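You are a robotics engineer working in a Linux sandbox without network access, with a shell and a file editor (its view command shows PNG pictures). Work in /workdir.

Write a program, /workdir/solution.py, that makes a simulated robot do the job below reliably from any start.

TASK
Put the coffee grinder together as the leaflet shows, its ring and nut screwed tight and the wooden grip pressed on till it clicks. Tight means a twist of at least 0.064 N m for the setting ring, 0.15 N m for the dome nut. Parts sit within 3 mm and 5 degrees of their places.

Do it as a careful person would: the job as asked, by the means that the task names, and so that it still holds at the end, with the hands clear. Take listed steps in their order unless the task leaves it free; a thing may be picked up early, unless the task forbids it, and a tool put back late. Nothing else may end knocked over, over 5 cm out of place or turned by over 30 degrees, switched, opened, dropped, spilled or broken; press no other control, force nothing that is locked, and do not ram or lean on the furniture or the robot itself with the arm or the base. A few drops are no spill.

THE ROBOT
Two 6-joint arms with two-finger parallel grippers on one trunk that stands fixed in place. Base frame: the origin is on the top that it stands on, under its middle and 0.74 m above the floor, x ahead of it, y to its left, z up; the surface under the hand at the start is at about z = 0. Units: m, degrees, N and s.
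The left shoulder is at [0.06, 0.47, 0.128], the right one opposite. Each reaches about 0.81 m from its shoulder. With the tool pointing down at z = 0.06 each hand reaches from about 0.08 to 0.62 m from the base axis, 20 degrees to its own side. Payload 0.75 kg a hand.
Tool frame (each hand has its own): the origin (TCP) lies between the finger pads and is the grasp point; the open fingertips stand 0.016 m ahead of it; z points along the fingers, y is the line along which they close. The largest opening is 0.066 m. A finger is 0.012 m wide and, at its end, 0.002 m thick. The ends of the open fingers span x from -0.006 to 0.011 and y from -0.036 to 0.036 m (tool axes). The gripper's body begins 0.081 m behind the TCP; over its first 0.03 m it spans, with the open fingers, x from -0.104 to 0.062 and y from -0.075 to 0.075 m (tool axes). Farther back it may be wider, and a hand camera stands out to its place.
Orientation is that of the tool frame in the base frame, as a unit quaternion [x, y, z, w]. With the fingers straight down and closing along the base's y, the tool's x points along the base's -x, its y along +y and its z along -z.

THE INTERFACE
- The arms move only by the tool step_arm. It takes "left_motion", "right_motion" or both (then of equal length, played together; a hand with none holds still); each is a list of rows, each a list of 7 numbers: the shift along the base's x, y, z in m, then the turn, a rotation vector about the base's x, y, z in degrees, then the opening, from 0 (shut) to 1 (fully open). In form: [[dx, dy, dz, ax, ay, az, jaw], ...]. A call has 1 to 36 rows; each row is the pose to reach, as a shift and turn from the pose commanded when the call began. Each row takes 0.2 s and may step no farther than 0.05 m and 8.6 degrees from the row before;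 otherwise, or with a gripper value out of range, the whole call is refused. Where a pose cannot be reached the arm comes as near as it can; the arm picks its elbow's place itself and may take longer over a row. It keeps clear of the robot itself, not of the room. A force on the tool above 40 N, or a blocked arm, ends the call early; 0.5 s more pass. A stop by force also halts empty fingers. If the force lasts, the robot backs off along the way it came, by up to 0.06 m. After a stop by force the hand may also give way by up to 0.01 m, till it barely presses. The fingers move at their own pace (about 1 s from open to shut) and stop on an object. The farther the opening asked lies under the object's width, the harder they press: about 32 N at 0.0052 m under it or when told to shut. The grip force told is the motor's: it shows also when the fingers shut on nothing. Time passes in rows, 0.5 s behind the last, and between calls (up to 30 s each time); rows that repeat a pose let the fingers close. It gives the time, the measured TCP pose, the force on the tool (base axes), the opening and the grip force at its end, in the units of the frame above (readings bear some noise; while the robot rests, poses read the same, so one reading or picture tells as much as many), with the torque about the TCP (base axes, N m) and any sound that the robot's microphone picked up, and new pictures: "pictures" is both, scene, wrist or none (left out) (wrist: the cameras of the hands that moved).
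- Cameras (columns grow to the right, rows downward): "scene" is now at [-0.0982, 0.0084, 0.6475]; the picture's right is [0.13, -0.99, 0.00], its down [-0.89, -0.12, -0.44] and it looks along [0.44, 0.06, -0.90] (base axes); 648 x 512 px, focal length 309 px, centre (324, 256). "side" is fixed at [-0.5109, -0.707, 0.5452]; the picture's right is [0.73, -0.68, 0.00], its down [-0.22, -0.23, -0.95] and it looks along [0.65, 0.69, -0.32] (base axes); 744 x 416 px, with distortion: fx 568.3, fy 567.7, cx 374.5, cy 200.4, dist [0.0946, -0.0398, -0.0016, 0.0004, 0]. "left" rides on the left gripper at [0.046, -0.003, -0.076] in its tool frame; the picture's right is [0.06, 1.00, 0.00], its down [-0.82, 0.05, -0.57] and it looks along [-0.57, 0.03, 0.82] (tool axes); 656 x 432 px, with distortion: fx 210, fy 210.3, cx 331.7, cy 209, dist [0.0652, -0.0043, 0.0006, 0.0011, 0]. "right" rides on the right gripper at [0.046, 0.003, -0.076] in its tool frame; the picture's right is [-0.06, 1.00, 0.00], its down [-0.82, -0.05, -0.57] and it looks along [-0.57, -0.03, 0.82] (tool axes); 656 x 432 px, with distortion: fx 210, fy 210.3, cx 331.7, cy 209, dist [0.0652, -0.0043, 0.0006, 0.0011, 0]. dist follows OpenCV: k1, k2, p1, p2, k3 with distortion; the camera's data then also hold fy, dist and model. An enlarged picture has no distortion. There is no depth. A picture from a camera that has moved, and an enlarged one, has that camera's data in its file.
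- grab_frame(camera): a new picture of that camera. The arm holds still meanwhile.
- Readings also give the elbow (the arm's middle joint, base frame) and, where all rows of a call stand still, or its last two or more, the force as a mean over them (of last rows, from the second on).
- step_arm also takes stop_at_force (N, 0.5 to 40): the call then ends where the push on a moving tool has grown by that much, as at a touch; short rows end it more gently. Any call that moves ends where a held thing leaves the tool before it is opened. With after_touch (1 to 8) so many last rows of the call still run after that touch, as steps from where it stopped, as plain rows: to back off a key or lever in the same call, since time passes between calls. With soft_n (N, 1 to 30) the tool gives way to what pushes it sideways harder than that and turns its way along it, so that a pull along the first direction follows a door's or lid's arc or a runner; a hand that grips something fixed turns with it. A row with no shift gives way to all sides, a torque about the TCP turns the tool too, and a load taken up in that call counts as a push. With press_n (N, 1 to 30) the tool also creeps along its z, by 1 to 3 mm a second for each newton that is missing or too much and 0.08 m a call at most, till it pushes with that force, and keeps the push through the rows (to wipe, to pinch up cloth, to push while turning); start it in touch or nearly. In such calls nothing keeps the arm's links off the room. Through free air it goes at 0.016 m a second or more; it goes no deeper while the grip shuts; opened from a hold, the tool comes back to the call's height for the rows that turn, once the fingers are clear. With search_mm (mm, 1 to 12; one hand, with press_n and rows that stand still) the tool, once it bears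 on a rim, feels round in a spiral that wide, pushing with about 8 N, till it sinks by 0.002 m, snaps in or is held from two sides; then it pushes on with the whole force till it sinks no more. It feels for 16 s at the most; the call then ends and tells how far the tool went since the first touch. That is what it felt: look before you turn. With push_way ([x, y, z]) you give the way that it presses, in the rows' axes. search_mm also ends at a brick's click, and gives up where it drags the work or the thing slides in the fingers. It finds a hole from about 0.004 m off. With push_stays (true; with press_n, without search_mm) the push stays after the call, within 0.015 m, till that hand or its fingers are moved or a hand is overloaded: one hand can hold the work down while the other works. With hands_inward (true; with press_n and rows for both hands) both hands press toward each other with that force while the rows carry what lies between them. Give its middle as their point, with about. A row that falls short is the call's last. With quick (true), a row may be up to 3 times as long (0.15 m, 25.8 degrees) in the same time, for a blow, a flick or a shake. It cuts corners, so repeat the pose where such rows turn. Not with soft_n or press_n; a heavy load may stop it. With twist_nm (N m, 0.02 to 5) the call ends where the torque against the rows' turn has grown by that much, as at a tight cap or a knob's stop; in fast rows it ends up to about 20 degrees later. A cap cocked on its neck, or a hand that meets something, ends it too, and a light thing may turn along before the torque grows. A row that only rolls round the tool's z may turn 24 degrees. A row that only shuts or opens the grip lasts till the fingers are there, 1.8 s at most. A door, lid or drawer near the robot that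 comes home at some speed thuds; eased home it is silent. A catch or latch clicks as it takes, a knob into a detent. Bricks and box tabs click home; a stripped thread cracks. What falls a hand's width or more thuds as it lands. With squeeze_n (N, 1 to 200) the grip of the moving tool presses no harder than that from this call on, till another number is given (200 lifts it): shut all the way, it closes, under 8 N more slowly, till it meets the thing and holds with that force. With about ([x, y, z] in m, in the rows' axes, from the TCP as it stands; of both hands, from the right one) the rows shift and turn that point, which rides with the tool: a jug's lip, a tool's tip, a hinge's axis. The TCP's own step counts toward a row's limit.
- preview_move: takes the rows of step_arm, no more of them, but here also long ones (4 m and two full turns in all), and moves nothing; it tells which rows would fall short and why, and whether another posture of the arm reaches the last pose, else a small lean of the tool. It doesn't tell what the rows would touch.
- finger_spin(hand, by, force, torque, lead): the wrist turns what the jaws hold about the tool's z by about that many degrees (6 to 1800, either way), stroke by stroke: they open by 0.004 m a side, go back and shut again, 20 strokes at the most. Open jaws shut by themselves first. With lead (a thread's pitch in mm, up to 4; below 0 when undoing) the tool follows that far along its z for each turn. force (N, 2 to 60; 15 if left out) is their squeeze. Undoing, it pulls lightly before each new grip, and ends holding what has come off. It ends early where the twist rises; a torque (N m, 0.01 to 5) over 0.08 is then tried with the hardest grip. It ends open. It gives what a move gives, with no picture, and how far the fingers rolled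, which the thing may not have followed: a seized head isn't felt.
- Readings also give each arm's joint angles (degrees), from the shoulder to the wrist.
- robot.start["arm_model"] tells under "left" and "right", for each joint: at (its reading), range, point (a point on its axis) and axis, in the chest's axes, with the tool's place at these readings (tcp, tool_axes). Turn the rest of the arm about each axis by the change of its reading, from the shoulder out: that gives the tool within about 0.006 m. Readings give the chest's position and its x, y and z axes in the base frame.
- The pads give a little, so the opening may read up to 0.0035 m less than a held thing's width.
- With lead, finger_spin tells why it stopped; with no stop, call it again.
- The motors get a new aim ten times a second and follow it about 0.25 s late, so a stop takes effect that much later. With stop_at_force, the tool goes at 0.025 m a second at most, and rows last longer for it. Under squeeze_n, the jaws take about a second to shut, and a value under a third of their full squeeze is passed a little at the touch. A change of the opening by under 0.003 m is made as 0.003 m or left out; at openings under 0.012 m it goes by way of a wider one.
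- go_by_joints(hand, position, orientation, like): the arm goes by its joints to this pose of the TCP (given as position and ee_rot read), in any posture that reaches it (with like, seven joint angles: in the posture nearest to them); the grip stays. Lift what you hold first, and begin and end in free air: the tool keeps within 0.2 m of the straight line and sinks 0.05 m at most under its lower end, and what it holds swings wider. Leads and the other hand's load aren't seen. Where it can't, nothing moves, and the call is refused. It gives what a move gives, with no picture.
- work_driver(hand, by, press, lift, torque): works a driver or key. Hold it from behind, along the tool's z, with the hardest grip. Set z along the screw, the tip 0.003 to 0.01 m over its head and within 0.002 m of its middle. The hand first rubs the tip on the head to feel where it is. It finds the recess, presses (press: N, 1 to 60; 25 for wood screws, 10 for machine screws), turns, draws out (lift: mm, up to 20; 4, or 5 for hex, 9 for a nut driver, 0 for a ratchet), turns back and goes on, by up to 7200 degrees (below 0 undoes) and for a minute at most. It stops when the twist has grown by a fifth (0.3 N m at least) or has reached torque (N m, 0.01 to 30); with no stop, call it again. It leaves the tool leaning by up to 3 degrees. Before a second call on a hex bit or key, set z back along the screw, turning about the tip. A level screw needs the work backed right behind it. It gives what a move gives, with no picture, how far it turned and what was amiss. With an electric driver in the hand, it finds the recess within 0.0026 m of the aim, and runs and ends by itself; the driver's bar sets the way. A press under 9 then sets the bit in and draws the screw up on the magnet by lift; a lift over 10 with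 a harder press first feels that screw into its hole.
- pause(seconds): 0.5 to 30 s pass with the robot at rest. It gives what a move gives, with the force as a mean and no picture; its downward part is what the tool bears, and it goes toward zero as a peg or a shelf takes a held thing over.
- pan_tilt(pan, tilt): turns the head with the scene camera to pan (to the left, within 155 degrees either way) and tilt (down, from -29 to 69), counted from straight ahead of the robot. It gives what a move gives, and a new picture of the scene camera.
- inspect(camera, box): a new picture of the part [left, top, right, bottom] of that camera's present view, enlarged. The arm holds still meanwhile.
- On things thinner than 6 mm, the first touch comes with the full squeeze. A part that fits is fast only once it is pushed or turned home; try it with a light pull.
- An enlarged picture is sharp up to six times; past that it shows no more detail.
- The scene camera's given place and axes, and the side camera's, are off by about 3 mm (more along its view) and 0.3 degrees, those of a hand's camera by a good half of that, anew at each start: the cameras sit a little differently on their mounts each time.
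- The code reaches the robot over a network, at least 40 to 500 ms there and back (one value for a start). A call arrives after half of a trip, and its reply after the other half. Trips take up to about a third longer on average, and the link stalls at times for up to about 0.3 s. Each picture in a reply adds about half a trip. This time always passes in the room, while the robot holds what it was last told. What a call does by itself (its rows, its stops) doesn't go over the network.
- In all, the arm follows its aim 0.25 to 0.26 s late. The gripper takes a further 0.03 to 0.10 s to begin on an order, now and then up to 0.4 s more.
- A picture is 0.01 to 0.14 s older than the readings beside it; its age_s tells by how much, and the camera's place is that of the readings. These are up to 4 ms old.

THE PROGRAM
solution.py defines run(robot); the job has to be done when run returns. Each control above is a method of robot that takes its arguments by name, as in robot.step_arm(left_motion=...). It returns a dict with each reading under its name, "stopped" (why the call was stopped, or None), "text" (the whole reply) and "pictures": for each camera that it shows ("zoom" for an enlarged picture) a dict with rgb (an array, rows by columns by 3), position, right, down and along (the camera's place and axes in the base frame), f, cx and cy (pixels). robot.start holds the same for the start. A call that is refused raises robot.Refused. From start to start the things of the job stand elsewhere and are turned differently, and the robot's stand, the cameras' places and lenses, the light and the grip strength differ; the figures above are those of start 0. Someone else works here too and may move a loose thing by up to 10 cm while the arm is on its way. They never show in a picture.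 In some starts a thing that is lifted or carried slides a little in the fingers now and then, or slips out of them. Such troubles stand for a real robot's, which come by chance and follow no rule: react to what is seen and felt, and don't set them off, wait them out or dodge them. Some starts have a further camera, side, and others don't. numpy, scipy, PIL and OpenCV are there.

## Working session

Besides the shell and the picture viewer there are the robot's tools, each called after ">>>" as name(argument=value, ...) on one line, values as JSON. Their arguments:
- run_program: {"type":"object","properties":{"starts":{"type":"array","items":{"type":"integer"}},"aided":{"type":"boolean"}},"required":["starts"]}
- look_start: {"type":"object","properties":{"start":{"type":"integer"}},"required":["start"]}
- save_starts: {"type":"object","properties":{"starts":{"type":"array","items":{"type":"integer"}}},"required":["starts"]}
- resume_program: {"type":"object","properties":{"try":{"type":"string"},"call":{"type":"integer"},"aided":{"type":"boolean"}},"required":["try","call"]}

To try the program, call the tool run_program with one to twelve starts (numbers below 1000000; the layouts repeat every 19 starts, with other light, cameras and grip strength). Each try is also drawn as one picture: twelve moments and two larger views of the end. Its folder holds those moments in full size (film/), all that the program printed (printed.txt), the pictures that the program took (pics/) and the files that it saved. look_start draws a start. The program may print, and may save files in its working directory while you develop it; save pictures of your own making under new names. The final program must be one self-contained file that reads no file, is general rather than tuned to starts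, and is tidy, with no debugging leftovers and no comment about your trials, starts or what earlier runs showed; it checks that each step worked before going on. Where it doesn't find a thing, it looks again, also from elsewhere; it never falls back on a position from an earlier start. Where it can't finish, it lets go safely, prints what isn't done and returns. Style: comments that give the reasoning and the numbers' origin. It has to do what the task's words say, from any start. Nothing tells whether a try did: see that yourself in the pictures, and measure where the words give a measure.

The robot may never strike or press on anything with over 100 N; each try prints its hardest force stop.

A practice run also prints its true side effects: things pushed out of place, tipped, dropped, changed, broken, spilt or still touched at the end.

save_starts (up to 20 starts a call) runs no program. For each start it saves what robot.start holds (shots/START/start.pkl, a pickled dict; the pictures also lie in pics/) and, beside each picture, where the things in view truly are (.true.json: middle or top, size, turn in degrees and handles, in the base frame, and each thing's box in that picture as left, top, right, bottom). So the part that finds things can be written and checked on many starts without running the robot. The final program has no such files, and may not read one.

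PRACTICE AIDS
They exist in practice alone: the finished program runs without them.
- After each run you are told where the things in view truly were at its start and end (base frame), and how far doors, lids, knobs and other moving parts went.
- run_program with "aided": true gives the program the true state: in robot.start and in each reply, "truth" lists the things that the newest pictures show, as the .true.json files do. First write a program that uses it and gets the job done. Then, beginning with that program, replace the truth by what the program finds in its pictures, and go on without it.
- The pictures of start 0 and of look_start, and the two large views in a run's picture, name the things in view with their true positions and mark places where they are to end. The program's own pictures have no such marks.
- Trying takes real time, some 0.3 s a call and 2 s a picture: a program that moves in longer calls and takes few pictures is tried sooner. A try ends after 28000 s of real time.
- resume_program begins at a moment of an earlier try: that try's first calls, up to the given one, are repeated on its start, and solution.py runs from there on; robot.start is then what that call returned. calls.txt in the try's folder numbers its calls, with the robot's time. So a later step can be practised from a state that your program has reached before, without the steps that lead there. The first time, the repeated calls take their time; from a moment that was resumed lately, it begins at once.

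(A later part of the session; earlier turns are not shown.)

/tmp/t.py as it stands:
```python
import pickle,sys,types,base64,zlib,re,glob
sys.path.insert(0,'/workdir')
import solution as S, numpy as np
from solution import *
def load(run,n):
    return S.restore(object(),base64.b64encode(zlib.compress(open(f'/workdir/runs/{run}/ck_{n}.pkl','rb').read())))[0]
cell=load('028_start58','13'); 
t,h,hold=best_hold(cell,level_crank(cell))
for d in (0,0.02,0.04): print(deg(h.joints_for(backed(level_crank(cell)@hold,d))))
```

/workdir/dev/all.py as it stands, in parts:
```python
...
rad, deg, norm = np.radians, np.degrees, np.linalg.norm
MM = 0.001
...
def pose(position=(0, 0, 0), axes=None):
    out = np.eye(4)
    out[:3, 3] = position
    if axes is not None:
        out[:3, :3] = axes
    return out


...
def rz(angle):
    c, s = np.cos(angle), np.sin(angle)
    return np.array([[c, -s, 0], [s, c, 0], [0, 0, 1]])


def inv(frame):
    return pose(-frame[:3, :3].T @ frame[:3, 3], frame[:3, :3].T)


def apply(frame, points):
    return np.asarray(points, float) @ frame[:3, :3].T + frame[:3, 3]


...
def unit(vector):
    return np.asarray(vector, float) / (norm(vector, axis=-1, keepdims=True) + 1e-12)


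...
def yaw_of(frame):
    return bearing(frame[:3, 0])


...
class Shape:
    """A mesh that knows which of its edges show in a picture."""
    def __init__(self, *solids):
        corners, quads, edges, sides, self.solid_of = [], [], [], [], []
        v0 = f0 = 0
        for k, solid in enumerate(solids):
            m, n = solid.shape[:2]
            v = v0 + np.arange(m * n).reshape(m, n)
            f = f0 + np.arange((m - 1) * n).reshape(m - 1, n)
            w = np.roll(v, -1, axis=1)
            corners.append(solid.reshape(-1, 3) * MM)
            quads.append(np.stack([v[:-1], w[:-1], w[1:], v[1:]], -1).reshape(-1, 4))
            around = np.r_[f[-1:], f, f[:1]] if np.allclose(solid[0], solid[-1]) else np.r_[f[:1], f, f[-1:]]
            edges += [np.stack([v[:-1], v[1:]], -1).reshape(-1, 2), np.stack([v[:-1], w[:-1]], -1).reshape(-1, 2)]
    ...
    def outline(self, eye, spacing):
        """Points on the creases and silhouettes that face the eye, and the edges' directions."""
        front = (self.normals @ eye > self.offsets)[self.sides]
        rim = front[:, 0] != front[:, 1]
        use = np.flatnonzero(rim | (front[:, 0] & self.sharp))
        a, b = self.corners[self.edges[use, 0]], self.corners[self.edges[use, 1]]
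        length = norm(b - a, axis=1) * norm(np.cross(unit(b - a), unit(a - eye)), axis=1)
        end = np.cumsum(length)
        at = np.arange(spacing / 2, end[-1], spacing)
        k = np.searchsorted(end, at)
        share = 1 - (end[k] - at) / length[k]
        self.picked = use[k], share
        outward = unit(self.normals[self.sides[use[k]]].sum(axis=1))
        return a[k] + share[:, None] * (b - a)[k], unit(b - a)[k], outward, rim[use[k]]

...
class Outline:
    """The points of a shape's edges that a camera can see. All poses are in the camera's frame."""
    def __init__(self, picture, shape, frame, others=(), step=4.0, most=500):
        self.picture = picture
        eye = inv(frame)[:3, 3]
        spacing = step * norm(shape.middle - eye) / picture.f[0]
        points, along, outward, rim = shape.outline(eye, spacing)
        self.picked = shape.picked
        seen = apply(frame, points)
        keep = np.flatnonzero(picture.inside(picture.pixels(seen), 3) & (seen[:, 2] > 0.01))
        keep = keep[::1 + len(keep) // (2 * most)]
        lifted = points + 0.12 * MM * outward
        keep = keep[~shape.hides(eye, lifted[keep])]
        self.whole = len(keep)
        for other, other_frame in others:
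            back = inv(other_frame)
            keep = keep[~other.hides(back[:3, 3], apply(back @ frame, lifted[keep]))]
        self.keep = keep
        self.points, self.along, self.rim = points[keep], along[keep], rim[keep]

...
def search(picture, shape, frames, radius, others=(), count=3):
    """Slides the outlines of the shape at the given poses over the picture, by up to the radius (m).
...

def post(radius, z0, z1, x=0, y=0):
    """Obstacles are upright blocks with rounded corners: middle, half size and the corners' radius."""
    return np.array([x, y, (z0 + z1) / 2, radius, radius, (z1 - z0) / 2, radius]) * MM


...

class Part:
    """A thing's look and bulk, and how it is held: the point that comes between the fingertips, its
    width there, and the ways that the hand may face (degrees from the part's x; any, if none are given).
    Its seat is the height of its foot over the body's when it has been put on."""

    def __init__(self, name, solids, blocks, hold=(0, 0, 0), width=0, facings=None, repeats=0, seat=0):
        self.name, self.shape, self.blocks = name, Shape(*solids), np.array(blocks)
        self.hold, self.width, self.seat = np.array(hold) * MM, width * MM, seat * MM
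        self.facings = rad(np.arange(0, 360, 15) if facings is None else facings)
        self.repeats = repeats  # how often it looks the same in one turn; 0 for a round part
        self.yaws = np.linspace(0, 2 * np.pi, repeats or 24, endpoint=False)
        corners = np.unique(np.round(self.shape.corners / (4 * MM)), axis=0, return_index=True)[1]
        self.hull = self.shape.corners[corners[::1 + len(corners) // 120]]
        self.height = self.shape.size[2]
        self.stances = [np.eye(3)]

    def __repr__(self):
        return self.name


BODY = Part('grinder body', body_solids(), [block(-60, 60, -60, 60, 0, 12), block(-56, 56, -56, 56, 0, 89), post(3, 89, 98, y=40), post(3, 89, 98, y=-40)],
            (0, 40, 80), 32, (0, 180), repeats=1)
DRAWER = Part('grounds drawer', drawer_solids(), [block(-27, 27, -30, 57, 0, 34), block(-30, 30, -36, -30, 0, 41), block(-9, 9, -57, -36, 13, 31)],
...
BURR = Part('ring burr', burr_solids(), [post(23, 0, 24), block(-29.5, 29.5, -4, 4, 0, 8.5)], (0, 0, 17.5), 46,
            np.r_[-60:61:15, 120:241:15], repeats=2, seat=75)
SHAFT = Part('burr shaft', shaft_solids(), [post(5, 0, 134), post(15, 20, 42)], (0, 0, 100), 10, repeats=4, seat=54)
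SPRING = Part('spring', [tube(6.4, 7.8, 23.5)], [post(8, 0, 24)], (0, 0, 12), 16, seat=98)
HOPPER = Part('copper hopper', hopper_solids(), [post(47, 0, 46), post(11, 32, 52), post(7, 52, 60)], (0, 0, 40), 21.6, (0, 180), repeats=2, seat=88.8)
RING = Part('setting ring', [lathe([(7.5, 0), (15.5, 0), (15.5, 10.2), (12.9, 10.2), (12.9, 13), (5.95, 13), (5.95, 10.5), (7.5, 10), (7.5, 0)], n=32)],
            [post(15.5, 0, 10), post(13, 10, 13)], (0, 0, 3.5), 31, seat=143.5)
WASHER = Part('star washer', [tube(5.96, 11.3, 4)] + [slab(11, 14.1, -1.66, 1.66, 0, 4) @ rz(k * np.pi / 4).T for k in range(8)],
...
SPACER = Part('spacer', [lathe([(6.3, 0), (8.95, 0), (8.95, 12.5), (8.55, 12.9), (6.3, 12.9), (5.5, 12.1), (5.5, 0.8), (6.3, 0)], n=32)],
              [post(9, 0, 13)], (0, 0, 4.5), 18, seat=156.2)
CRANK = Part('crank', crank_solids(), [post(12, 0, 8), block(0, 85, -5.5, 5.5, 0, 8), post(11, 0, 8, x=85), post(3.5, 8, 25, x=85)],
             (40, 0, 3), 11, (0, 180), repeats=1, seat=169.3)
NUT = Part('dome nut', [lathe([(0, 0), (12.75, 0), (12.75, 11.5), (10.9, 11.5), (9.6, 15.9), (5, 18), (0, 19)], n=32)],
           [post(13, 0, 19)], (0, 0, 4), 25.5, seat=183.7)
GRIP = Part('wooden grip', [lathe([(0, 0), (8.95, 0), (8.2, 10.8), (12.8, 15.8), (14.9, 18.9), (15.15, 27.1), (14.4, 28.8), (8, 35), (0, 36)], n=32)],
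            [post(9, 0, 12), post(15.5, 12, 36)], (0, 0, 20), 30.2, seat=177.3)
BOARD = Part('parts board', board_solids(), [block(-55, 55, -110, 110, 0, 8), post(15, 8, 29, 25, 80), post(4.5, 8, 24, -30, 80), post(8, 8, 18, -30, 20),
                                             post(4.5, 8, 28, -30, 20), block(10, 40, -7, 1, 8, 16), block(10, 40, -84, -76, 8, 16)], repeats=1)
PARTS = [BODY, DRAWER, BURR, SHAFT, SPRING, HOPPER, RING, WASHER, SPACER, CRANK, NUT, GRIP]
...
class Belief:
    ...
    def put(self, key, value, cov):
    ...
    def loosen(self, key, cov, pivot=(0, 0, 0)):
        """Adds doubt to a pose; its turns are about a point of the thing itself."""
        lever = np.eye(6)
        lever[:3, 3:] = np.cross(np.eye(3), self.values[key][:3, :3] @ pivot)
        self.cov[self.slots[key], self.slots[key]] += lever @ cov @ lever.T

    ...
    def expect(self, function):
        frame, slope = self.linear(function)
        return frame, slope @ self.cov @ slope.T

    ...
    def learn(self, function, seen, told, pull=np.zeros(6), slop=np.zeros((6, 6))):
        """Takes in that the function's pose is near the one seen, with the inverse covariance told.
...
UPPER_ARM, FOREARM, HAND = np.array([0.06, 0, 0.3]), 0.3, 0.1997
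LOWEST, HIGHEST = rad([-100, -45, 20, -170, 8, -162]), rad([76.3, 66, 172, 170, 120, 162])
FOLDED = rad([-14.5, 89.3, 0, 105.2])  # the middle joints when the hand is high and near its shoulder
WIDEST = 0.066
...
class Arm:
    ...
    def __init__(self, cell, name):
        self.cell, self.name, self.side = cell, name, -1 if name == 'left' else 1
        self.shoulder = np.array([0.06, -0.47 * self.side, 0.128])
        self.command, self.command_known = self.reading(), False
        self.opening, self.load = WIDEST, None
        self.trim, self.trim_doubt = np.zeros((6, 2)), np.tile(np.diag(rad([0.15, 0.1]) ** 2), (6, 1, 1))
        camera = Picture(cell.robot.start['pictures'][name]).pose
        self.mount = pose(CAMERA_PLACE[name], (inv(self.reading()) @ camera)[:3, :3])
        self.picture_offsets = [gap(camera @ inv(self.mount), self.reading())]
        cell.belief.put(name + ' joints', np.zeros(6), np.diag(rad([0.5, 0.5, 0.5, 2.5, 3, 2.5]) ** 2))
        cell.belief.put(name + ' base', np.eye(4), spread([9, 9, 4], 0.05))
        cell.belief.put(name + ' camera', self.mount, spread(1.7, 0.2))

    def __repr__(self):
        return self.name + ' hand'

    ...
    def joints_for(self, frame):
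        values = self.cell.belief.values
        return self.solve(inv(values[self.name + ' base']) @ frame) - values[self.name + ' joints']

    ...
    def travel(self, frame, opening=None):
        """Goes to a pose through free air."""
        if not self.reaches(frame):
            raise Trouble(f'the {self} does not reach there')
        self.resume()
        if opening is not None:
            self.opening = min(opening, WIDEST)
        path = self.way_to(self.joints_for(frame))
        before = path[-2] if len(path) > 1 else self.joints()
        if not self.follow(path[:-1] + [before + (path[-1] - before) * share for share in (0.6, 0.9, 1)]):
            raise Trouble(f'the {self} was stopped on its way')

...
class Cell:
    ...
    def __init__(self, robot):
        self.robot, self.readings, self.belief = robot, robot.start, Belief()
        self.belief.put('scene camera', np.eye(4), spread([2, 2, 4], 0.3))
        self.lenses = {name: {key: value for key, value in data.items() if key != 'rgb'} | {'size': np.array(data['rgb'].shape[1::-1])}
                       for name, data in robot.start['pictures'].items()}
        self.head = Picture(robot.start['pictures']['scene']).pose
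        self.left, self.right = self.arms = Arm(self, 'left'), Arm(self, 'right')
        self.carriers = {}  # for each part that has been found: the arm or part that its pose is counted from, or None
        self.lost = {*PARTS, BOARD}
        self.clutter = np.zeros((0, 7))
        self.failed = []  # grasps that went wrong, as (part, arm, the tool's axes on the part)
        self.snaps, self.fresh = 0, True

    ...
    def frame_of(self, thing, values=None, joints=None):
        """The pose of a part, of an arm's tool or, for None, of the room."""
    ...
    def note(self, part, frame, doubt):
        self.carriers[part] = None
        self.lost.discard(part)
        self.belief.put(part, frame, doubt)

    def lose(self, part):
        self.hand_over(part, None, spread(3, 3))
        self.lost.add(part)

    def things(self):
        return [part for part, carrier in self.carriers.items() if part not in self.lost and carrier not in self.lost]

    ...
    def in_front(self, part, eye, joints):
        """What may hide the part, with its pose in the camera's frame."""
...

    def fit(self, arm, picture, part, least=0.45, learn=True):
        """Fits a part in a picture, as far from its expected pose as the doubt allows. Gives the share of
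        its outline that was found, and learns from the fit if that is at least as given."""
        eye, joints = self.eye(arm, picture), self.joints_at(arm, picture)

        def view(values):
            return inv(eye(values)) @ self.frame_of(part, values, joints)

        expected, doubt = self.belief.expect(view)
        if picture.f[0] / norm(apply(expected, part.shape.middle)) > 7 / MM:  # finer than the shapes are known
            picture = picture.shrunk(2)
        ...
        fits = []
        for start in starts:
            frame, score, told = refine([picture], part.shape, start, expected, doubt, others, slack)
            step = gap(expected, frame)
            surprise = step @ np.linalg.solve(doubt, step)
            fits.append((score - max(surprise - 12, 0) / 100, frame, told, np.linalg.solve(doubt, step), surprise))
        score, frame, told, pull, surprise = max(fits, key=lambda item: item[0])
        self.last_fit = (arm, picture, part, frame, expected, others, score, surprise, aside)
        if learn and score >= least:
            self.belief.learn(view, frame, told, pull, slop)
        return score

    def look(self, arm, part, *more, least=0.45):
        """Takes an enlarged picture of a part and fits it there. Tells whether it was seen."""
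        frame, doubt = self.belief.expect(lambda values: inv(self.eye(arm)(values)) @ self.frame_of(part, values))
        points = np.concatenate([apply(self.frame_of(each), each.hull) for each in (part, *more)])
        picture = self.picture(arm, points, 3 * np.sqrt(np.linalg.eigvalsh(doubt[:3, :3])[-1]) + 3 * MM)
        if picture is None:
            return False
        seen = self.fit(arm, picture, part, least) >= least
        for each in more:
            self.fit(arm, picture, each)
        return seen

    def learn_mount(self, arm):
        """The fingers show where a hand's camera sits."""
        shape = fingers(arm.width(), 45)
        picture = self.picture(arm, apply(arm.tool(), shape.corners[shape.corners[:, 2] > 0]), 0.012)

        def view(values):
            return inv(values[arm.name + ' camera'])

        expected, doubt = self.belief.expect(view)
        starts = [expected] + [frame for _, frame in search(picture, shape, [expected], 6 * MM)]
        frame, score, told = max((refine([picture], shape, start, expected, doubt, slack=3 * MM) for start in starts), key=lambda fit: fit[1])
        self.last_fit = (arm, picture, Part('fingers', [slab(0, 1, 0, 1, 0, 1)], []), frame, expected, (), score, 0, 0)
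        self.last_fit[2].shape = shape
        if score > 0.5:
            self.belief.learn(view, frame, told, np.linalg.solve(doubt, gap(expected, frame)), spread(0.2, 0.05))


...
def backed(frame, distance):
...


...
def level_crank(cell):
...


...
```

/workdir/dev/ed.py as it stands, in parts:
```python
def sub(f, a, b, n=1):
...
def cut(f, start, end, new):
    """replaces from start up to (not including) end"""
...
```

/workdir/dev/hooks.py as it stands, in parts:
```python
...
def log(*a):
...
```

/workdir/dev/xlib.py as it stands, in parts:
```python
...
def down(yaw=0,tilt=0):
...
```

```bash
cd /workdir/dev; cat >> /tmp/t.py <<'E'
print((level_crank(cell)@hold)[:3,2], deg(yaw_of(level_crank(cell))))
for yaw in (-121,-126,-128,-130):
    cr=pose(level_crank(cell)[:3,3],rz(rad(yaw)))
    print(yaw,[deg(h.joints_for(backed(cr@hold,d))).round(1) for d in (0,0.04)])
E
python3 /tmp/t.py
```

```text
[  70.09   -1.09  129.15 -147.83   19.75  -23.05]
[  70.84   -5.11  132.29 -144.72   19.33  -25.88]
[  71.71   -9.28  135.24 -140.65   18.76  -29.65]
[ 0.49  0.8  -0.34] -121.08635300654637
-121 [array([  70. ,   -1.1,  129.2, -148.2,   19.7,  -22.7]), array([  71.6,   -9.3,  135.3, -141.1,   18.7,  -29.3])]
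-126 [array([  74.6,    0. ,  127.8, -128.2,   24.4,  -38. ]), array([  77.5,   -7.7,  133.6, -120.4,   25.2,  -44.7])]
-128 [array([  76.4,    0.6,  127. , -122.1,   26.7,  -42.3]), array([  79.7,   -6.9,  132.6, -114.7,   28.1,  -48.4])]
-130 [array([  78. ,    1.3,  126.1, -116.8,   29.1,  -45.7]), array([  81.7,   -5.9,  131.6, -109.9,   31.1,  -51.2])]
```

```bash
cd /workdir/dev; cp -r src src_old_4; cat ed.py; cat > /tmp/e.py <<'E'
import sys; sys.path.insert(0,'/workdir/dev')
from ed import *
# parts
cut('30_parts','class Part:','    def __repr__(self):','''class Part:
    """A thing's look and bulk, and how it is held: the point that comes between the fingertips, its
    width there, and the ways that the hand may face (degrees from the part's x; any, if none are given).
    Its seat is the height of its foot over the body's when it has been put on. After a fall it may rest at
    one of its tilts, which follow from its shape; foot is the height, width and facings to take it upside down."""

    def __init__(self, name, solids, blocks, hold=(0, 0, 0), width=0, facings=None, repeats=0, seat=0, tilts=(), foot=None):
        self.name, self.shape, self.blocks = name, Shape(*solids), np.array(blocks)
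        self.hold, self.width, self.seat = np.array(hold) * MM, width * MM, seat * MM
        self.facings = rad(ALL_ROUND if facings is None else facings)
        self.repeats = repeats  # how often it looks the same in one turn; 0 for a round part
        self.yaws = np.linspace(0, 2 * np.pi, repeats or 24, endpoint=False)
        corners = np.unique(np.round(self.shape.corners / (4 * MM)), axis=0, return_index=True)[1]
        self.hull = self.shape.corners[corners[::1 + len(corners) // 120]]
        self.height = self.shape.size[2]
        self.tilts, self.foot = rad([0, *tilts]), foot and (foot[0] * MM, foot[1] * MM, rad(foot[2]))
        self.stances = [(rx if self.shape.size[0] > self.shape.size[1] + MM else ry)(tilt) for tilt in self.tilts]

    def width_at(self, grasp):
        return self.foot[1] if self.foot and grasp[2, 2] > 0 else self.width

''')
sub('30_parts','def post(radius','''ALL_ROUND = np.arange(0, 360, 15)


def post(radius''')
sub('30_parts','repeats=2, seat=75)','repeats=2, seat=75, tilts=(90, 180), foot=(14, 46, (60, -60, 120, -120)))')
sub('30_parts','repeats=4, seat=54)','repeats=4, seat=54, tilts=(96,))')
sub('30_parts','16, seat=98)','16, seat=98, tilts=(90,))')
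sub('30_parts','(0, 0, 40), 21.6, (0, 180), repeats=2, seat=88.8)','(0, 0, 40), 21.6, (0, 180),\n              repeats=2, seat=88.8, tilts=(67, 161), foot=(4.5, 56, (45, -45, 135, -135)))')
sub('30_parts','31, seat=143.5)','31, seat=143.5, tilts=(90, 180), foot=(5, 31, ALL_ROUND))')
sub('30_parts','18, seat=156.2)','18, seat=156.2, tilts=(90,))')
sub('30_parts','25.5, seat=183.7)','25.5, seat=183.7, tilts=(90, 125, 155, 175), foot=(7, 25.5, ALL_ROUND))')
sub('30_parts','30.2, seat=177.3)','30.2, seat=177.3, tilts=(73, 88, 135, 177), foot=(25, 30.2, ALL_ROUND))')
sub('30_parts','(0, 180), repeats=1, seat=169.3)','(0, 180), repeats=1, seat=169.3, tilts=(90, -90, 116, -116))')
sub('20_vis','corners, quads, edges, sides, self.solid_of = [], [], [], [], []','corners, quads, edges, sides = [], [], [], []')
sub('20_vis','for k, solid in enumerate(solids):','for solid in solids:')
sub('20_vis','        self.picked = use[k], share\n','')
sub('20_vis','        self.picked = shape.picked\n','')
sub('20_vis','        self.keep = keep\n','')
sub('20_vis','self.points, self.along, self.rim = points[keep], along[keep], rim[keep]','self.points, self.along = points[keep], along[keep]')
sub('20_vis','points, along, outward, rim = shape','points, along, outward = shape')
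sub('20_vis','unit(b - a)[k], outward, rim[use[k]]','unit(b - a)[k], outward')
# arm
sub('50_arm','rad([-100, -45, 20, -170, 8, -162])','rad([-100, -45, 27, -170, 8, -162])')
sub('50_arm','self.opening, self.load = WIDEST, None','self.opening, self.load, self.calibrated = WIDEST, None, False')
sub('50_arm','if opening is not None:','if opening is not None and not self.load:')
# cell
sub('60_cell','''        self.lost = {*PARTS, BOARD}
''','''        self.lost, self.upset = {*PARTS, BOARD}, set()  # what has to be found, and what may have fallen over
''')
sub('60_cell','''        self.belief.put(part, frame, doubt)
''','''        self.belief.put(part, frame, 0)
        self.belief.loosen(part, doubt, part.shape.middle)
''')
sub('60_cell','''        self.lost.add(part)

    def things''','''        self.lost.add(part)
        self.upset.add(part)

    def things''')
sub('60_cell','''Gives the share of
        its outline that was found, and learns from the fit if that is at least as given."""''','''Gives the share of
        its outline that was found and the fitted pose, and learns from the fit if the share is at least as given."""''')
sub('60_cell','''def fit(self, arm, picture, part, least=0.45, learn=True):''','''def fit(self, arm, picture, part, least=0.45):''')
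sub('60_cell','''        if learn and score >= least:
            self.belief.learn(view, frame, told, pull, slop)
        return score
''','''        if score >= least:
            self.belief.learn(view, frame, told, pull, slop)
        return score, eye(self.belief.values) @ frame
''')
cut('60_cell','    def look(self, arm, part, *more','    def learn_mount','''    def look(self, arm, part, least=0.45):
        """Takes an enlarged picture of a part and fits it there. Tells whether it was seen."""
        _, doubt = self.belief.expect(lambda values: inv(self.eye(arm)(values)) @ self.frame_of(part, values))
        picture = self.picture(arm, apply(self.frame_of(part), part.hull), 3 * np.sqrt(np.linalg.eigvalsh(doubt[:3, :3])[-1]) + 3 * MM)
        return picture is not None and self.fit(arm, picture, part, least)[0] >= least

    def in_sight(self, arm, picture, part):
        """How many points of a part's outline a picture should show, and what share of the outline that is."""
        eye = self.eye(arm, picture)(self.belief.values)
        outline = Outline(picture, part.shape, inv(eye) @ self.frame_of(part), self.in_front(part, eye, None), most=10 ** 6)
        return len(outline.points), len(outline.points) / max(outline.whole, 1)

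''')
E
python3 /tmp/e.py; grep -n "\.look(" src/*.py | grep -v "look(\(arm\|None\|view.arm\), [A-Za-z_.]*\(, least=.*\)\?)"
```

```text
def sub(f, a, b, n=1):
    p = '/workdir/dev/' + ('src/' + f if f[0].isdigit() else f); s = open(p).read(); assert s.count(a) >= 1, (f, a); open(p, 'w').write(s.replace(a, b) if n == 0 else s.replace(a, b, n))
def cut(f, start, end, new):
    """replaces from start up to (not including) end"""
    p = '/workdir/dev/' + ('src/' + f if f[0].isdigit() else f); s = open(p).read(); i = s.index(start); j = s.index(end, i + 1) if end else len(s); open(p, 'w').write(s[:i] + new + s[j:])Traceback (most recent call last):
  File "/tmp/e.py", line 4, in <module>
    cut('30_parts','class Part:','    def __repr__(self):','''class Part:
    ~~~^^^^^^^^^^^^^^^^^^^^^^^^^^^^^^^^^^^^^^^^^^^^^^^^^^^^^^^^^^^^^^^^^^
        """A thing's look and bulk, and how it is held: the point that comes between the fingertips, its
        ^^^^^^^^^^^^^^^^^^^^^^^^^^^^^^^^^^^^^^^^^^^^^^^^^^^^^^^^^^^^^^^^^^^^^^^^^^^^^^^^^^^^^^^^^^^^^^^^
    ...<18 lines>...
    
    
    ''')
    ^^^^
  File "/workdir/dev/ed.py", line 5, in cut
    p = '/workdir/dev/' + ('src/' + f if f[0].isdigit() else f); s = open(p).read(); i = s.index(start); j = s.index(end, i + 1) if end else len(s); open(p, 'w').write(s[:i] + new + s[j:])
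                                                                     ~~~~^^^
FileNotFoundError: [Errno 2] No such file or directory: '/workdir/dev/src/30_parts'
```

```bash
cd /workdir/runs; python3 - <<'E'
import re,glob,collections,numpy as np
S=collections.defaultdict(list)
for f in glob.glob('028_*/log.txt'):
    ctx='';n=0
    for l in open(f):
        m=re.search(r'-- (close_on|put_on|lower|survey|screw_down|see_crank)',l)
        if m: ctx=m[1];n=0
        if '=====' in l: step=l.split('===== ')[1].strip()
        m=re.search(r'fit (\w+) (.*?) (-?\d\.\d\d) chi',l)
        if m:
            n+=1
            if ctx=='close_on' and n==1: S['first',m[2]].append(float(m[3]))
            if step=='wooden grip on' and m[2]=='crank': S['gripstep',m[1]=='scene',m[2]].append(float(m[3]))
            if ctx=='survey' and m[1]=='scene' and step=='survey': S['survey',f,m[2]].append(float(m[3]))
T=collections.defaultdict(list)
for k,v in S.items():
    if k[0]=='survey': T['survey',k[2]].append(v[-1])
    else: T[k]=v
for k in sorted(T,key=str): print(k,sorted(T[k])[:14])
E
```

```text
Traceback (most recent call last):
  File "<stdin>", line 13, in <module>
NameError: name 'step' is not defined
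```

```bash
cd /workdir/dev; ls; wc -l src/*.py; cat ed.py; cat /tmp/e.py
```

```text
a1.py
a4.py
a5.py
a6.py
a7.py
all.py
an3.py
build.py
col.py
d1.txt
d2.txt
d3.py
d4.py
d5.py
data.py
dry.py
e1.py
e2.py
e3.py
e4.py
e5.py
e6.py
ed.py
ffit.py
ft.py
geo.py
hooks.py
kin1.py
kin2.pkl
kin2.py
kin3.py
lay.py
lg.sh
mos.py
nfit.py
parts0.py
sfit.py
sh.py
src
src_old_1
src_old_2
src_old_3
src_old_4
t1.py
v1.py
v2.py
vis.py
x1.py
x2.py
x3.py
x4.py
xl2.py
xl4.py
xlib.py
y1.py
y2.py
y3.py
    99 src/10_geo.py
   275 src/20_vis.py
   134 src/30_parts.py
    74 src/40_belief.py
   298 src/50_arm.py
   238 src/60_cell.py
   241 src/70_hands.py
   246 src/75_find.py
   124 src/78_room.py
   468 src/80_steps.py
    88 src/90_run.py
  2285 total
def sub(f, a, b, n=1):
    p = '/workdir/dev/' + ('src/' + f if f[0].isdigit() else f); s = open(p).read(); assert s.count(a) >= 1, (f, a); open(p, 'w').write(s.replace(a, b) if n == 0 else s.replace(a, b, n))
def cut(f, start, end, new):
    """replaces from start up to (not including) end"""
    p = '/workdir/dev/' + ('src/' + f if f[0].isdigit() else f); s = open(p).read(); i = s.index(start); j = s.index(end, i + 1) if end else len(s); open(p, 'w').write(s[:i] + new + s[j:])
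import sys; sys.path.insert(0,'/workdir/dev')
from ed import *
# parts
cut('30_parts','class Part:','    def __repr__(self):','''class Part:
    """A thing's look and bulk, and how it is held: the point that comes between the fingertips, its
    width there, and the ways that the hand may face (degrees from the part's x; any, if none are given).
    Its seat is the height of its foot over the body's when it has been put on. After a fall it may rest at
    one of its tilts, which follow from its shape; foot is the height, width and facings to take it upside down."""

    def __init__(self, name, solids, blocks, hold=(0, 0, 0), width=0, facings=None, repeats=0, seat=0, tilts=(), foot=None):
        self.name, self.shape, self.blocks = name, Shape(*solids), np.array(blocks)
        self.hold, self.width, self.seat = np.array(hold) * MM, width * MM, seat * MM
        self.facings = rad(ALL_ROUND if facings is None else facings)
        self.repeats = repeats  # how often it looks the same in one turn; 0 for a round part
        self.yaws = np.linspace(0, 2 * np.pi, repeats or 24, endpoint=False)
        corners = np.unique(np.round(self.shape.corners / (4 * MM)), axis=0, return_index=True)[1]
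        self.hull = self.shape.corners[corners[::1 + len(corners) // 120]]
        self.height = self.shape.size[2]
        self.tilts, self.foot = rad([0, *tilts]), foot and (foot[0] * MM, foot[1] * MM, rad(foot[2]))
        self.stances = [(rx if self.shape.size[0] > self.shape.size[1] + MM else ry)(tilt) for tilt in self.tilts]

    def width_at(self, grasp):
        return self.foot[1] if self.foot and grasp[2, 2] > 0 else self.width

''')
sub('30_parts','def post(radius','''ALL_ROUND = np.arange(0, 360, 15)


def post(radius''')
sub('30_parts','repeats=2, seat=75)','repeats=2, seat=75, tilts=(90, 180), foot=(14, 46, (60, -60, 120, -120)))')
sub('30_parts','repeats=4, seat=54)','repeats=4, seat=54, tilts=(96,))')
sub('30_parts','16, seat=98)','16, seat=98, tilts=(90,))')
sub('30_parts','(0, 0, 40), 21.6, (0, 180), repeats=2, seat=88.8)','(0, 0, 40), 21.6, (0, 180),\n              repeats=2, seat=88.8, tilts=(67, 161), foot=(4.5, 56, (45, -45, 135, -135)))')
sub('30_parts','31, seat=143.5)','31, seat=143.5, tilts=(90, 180), foot=(5, 31, ALL_ROUND))')
sub('30_parts','18, seat=156.2)','18, seat=156.2, tilts=(90,))')
sub('30_parts','25.5, seat=183.7)','25.5, seat=183.7, tilts=(90, 125, 155, 175), foot=(7, 25.5, ALL_ROUND))')
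sub('30_parts','30.2, seat=177.3)','30.2, seat=177.3, tilts=(73, 88, 135, 177), foot=(25, 30.2, ALL_ROUND))')
sub('30_parts','(0, 180), repeats=1, seat=169.3)','(0, 180), repeats=1, seat=169.3, tilts=(90, -90, 116, -116))')
sub('20_vis','corners, quads, edges, sides, self.solid_of = [], [], [], [], []','corners, quads, edges, sides = [], [], [], []')
sub('20_vis','for k, solid in enumerate(solids):','for solid in solids:')
sub('20_vis','        self.picked = use[k], share\n','')
sub('20_vis','        self.picked = shape.picked\n','')
sub('20_vis','        self.keep = keep\n','')
sub('20_vis','self.points, self.along, self.rim = points[keep], along[keep], rim[keep]','self.points, self.along = points[keep], along[keep]')
sub('20_vis','points, along, outward, rim = shape','points, along, outward = shape')
sub('20_vis','unit(b - a)[k], outward, rim[use[k]]','unit(b - a)[k], outward')
# arm
sub('50_arm','rad([-100, -45, 20, -170, 8, -162])','rad([-100, -45, 27, -170, 8, -162])')
sub('50_arm','self.opening, self.load = WIDEST, None','self.opening, self.load, self.calibrated = WIDEST, None, False')
sub('50_arm','if opening is not None:','if opening is not None and not self.load:')
# cell
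sub('60_cell','''        self.lost = {*PARTS, BOARD}
''','''        self.lost, self.upset = {*PARTS, BOARD}, set()  # what has to be found, and what may have fallen over
''')
sub('60_cell','''        self.belief.put(part, frame, doubt)
''','''        self.belief.put(part, frame, 0)
        self.belief.loosen(part, doubt, part.shape.middle)
''')
sub('60_cell','''        self.lost.add(part)

    def things''','''        self.lost.add(part)
        self.upset.add(part)

    def things''')
sub('60_cell','''Gives the share of
        its outline that was found, and learns from the fit if that is at least as given."""''','''Gives the share of
        its outline that was found and the fitted pose, and learns from the fit if the share is at least as given."""''')
sub('60_cell','''def fit(self, arm, picture, part, least=0.45, learn=True):''','''def fit(self, arm, picture, part, least=0.45):''')
sub('60_cell','''        if learn and score >= least:
            self.belief.learn(view, frame, told, pull, slop)
        return score
''','''        if score >= least:
            self.belief.learn(view, frame, told, pull, slop)
        return score, eye(self.belief.values) @ frame
''')
cut('60_cell','    def look(self, arm, part, *more','    def learn_mount','''    def look(self, arm, part, least=0.45):
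        """Takes an enlarged picture of a part and fits it there. Tells whether it was seen."""
        _, doubt = self.belief.expect(lambda values: inv(self.eye(arm)(values)) @ self.frame_of(part, values))
        picture = self.picture(arm, apply(self.frame_of(part), part.hull), 3 * np.sqrt(np.linalg.eigvalsh(doubt[:3, :3])[-1]) + 3 * MM)
        return picture is not None and self.fit(arm, picture, part, least)[0] >= least

    def in_sight(self, arm, picture, part):
        """How many points of a part's outline a picture should show, and what share of the outline that is."""
        eye = self.eye(arm, picture)(self.belief.values)
        outline = Outline(picture, part.shape, inv(eye) @ self.frame_of(part), self.in_front(part, eye, None), most=10 ** 6)
        return len(outline.points), len(outline.points) / max(outline.whole, 1)

''')
```

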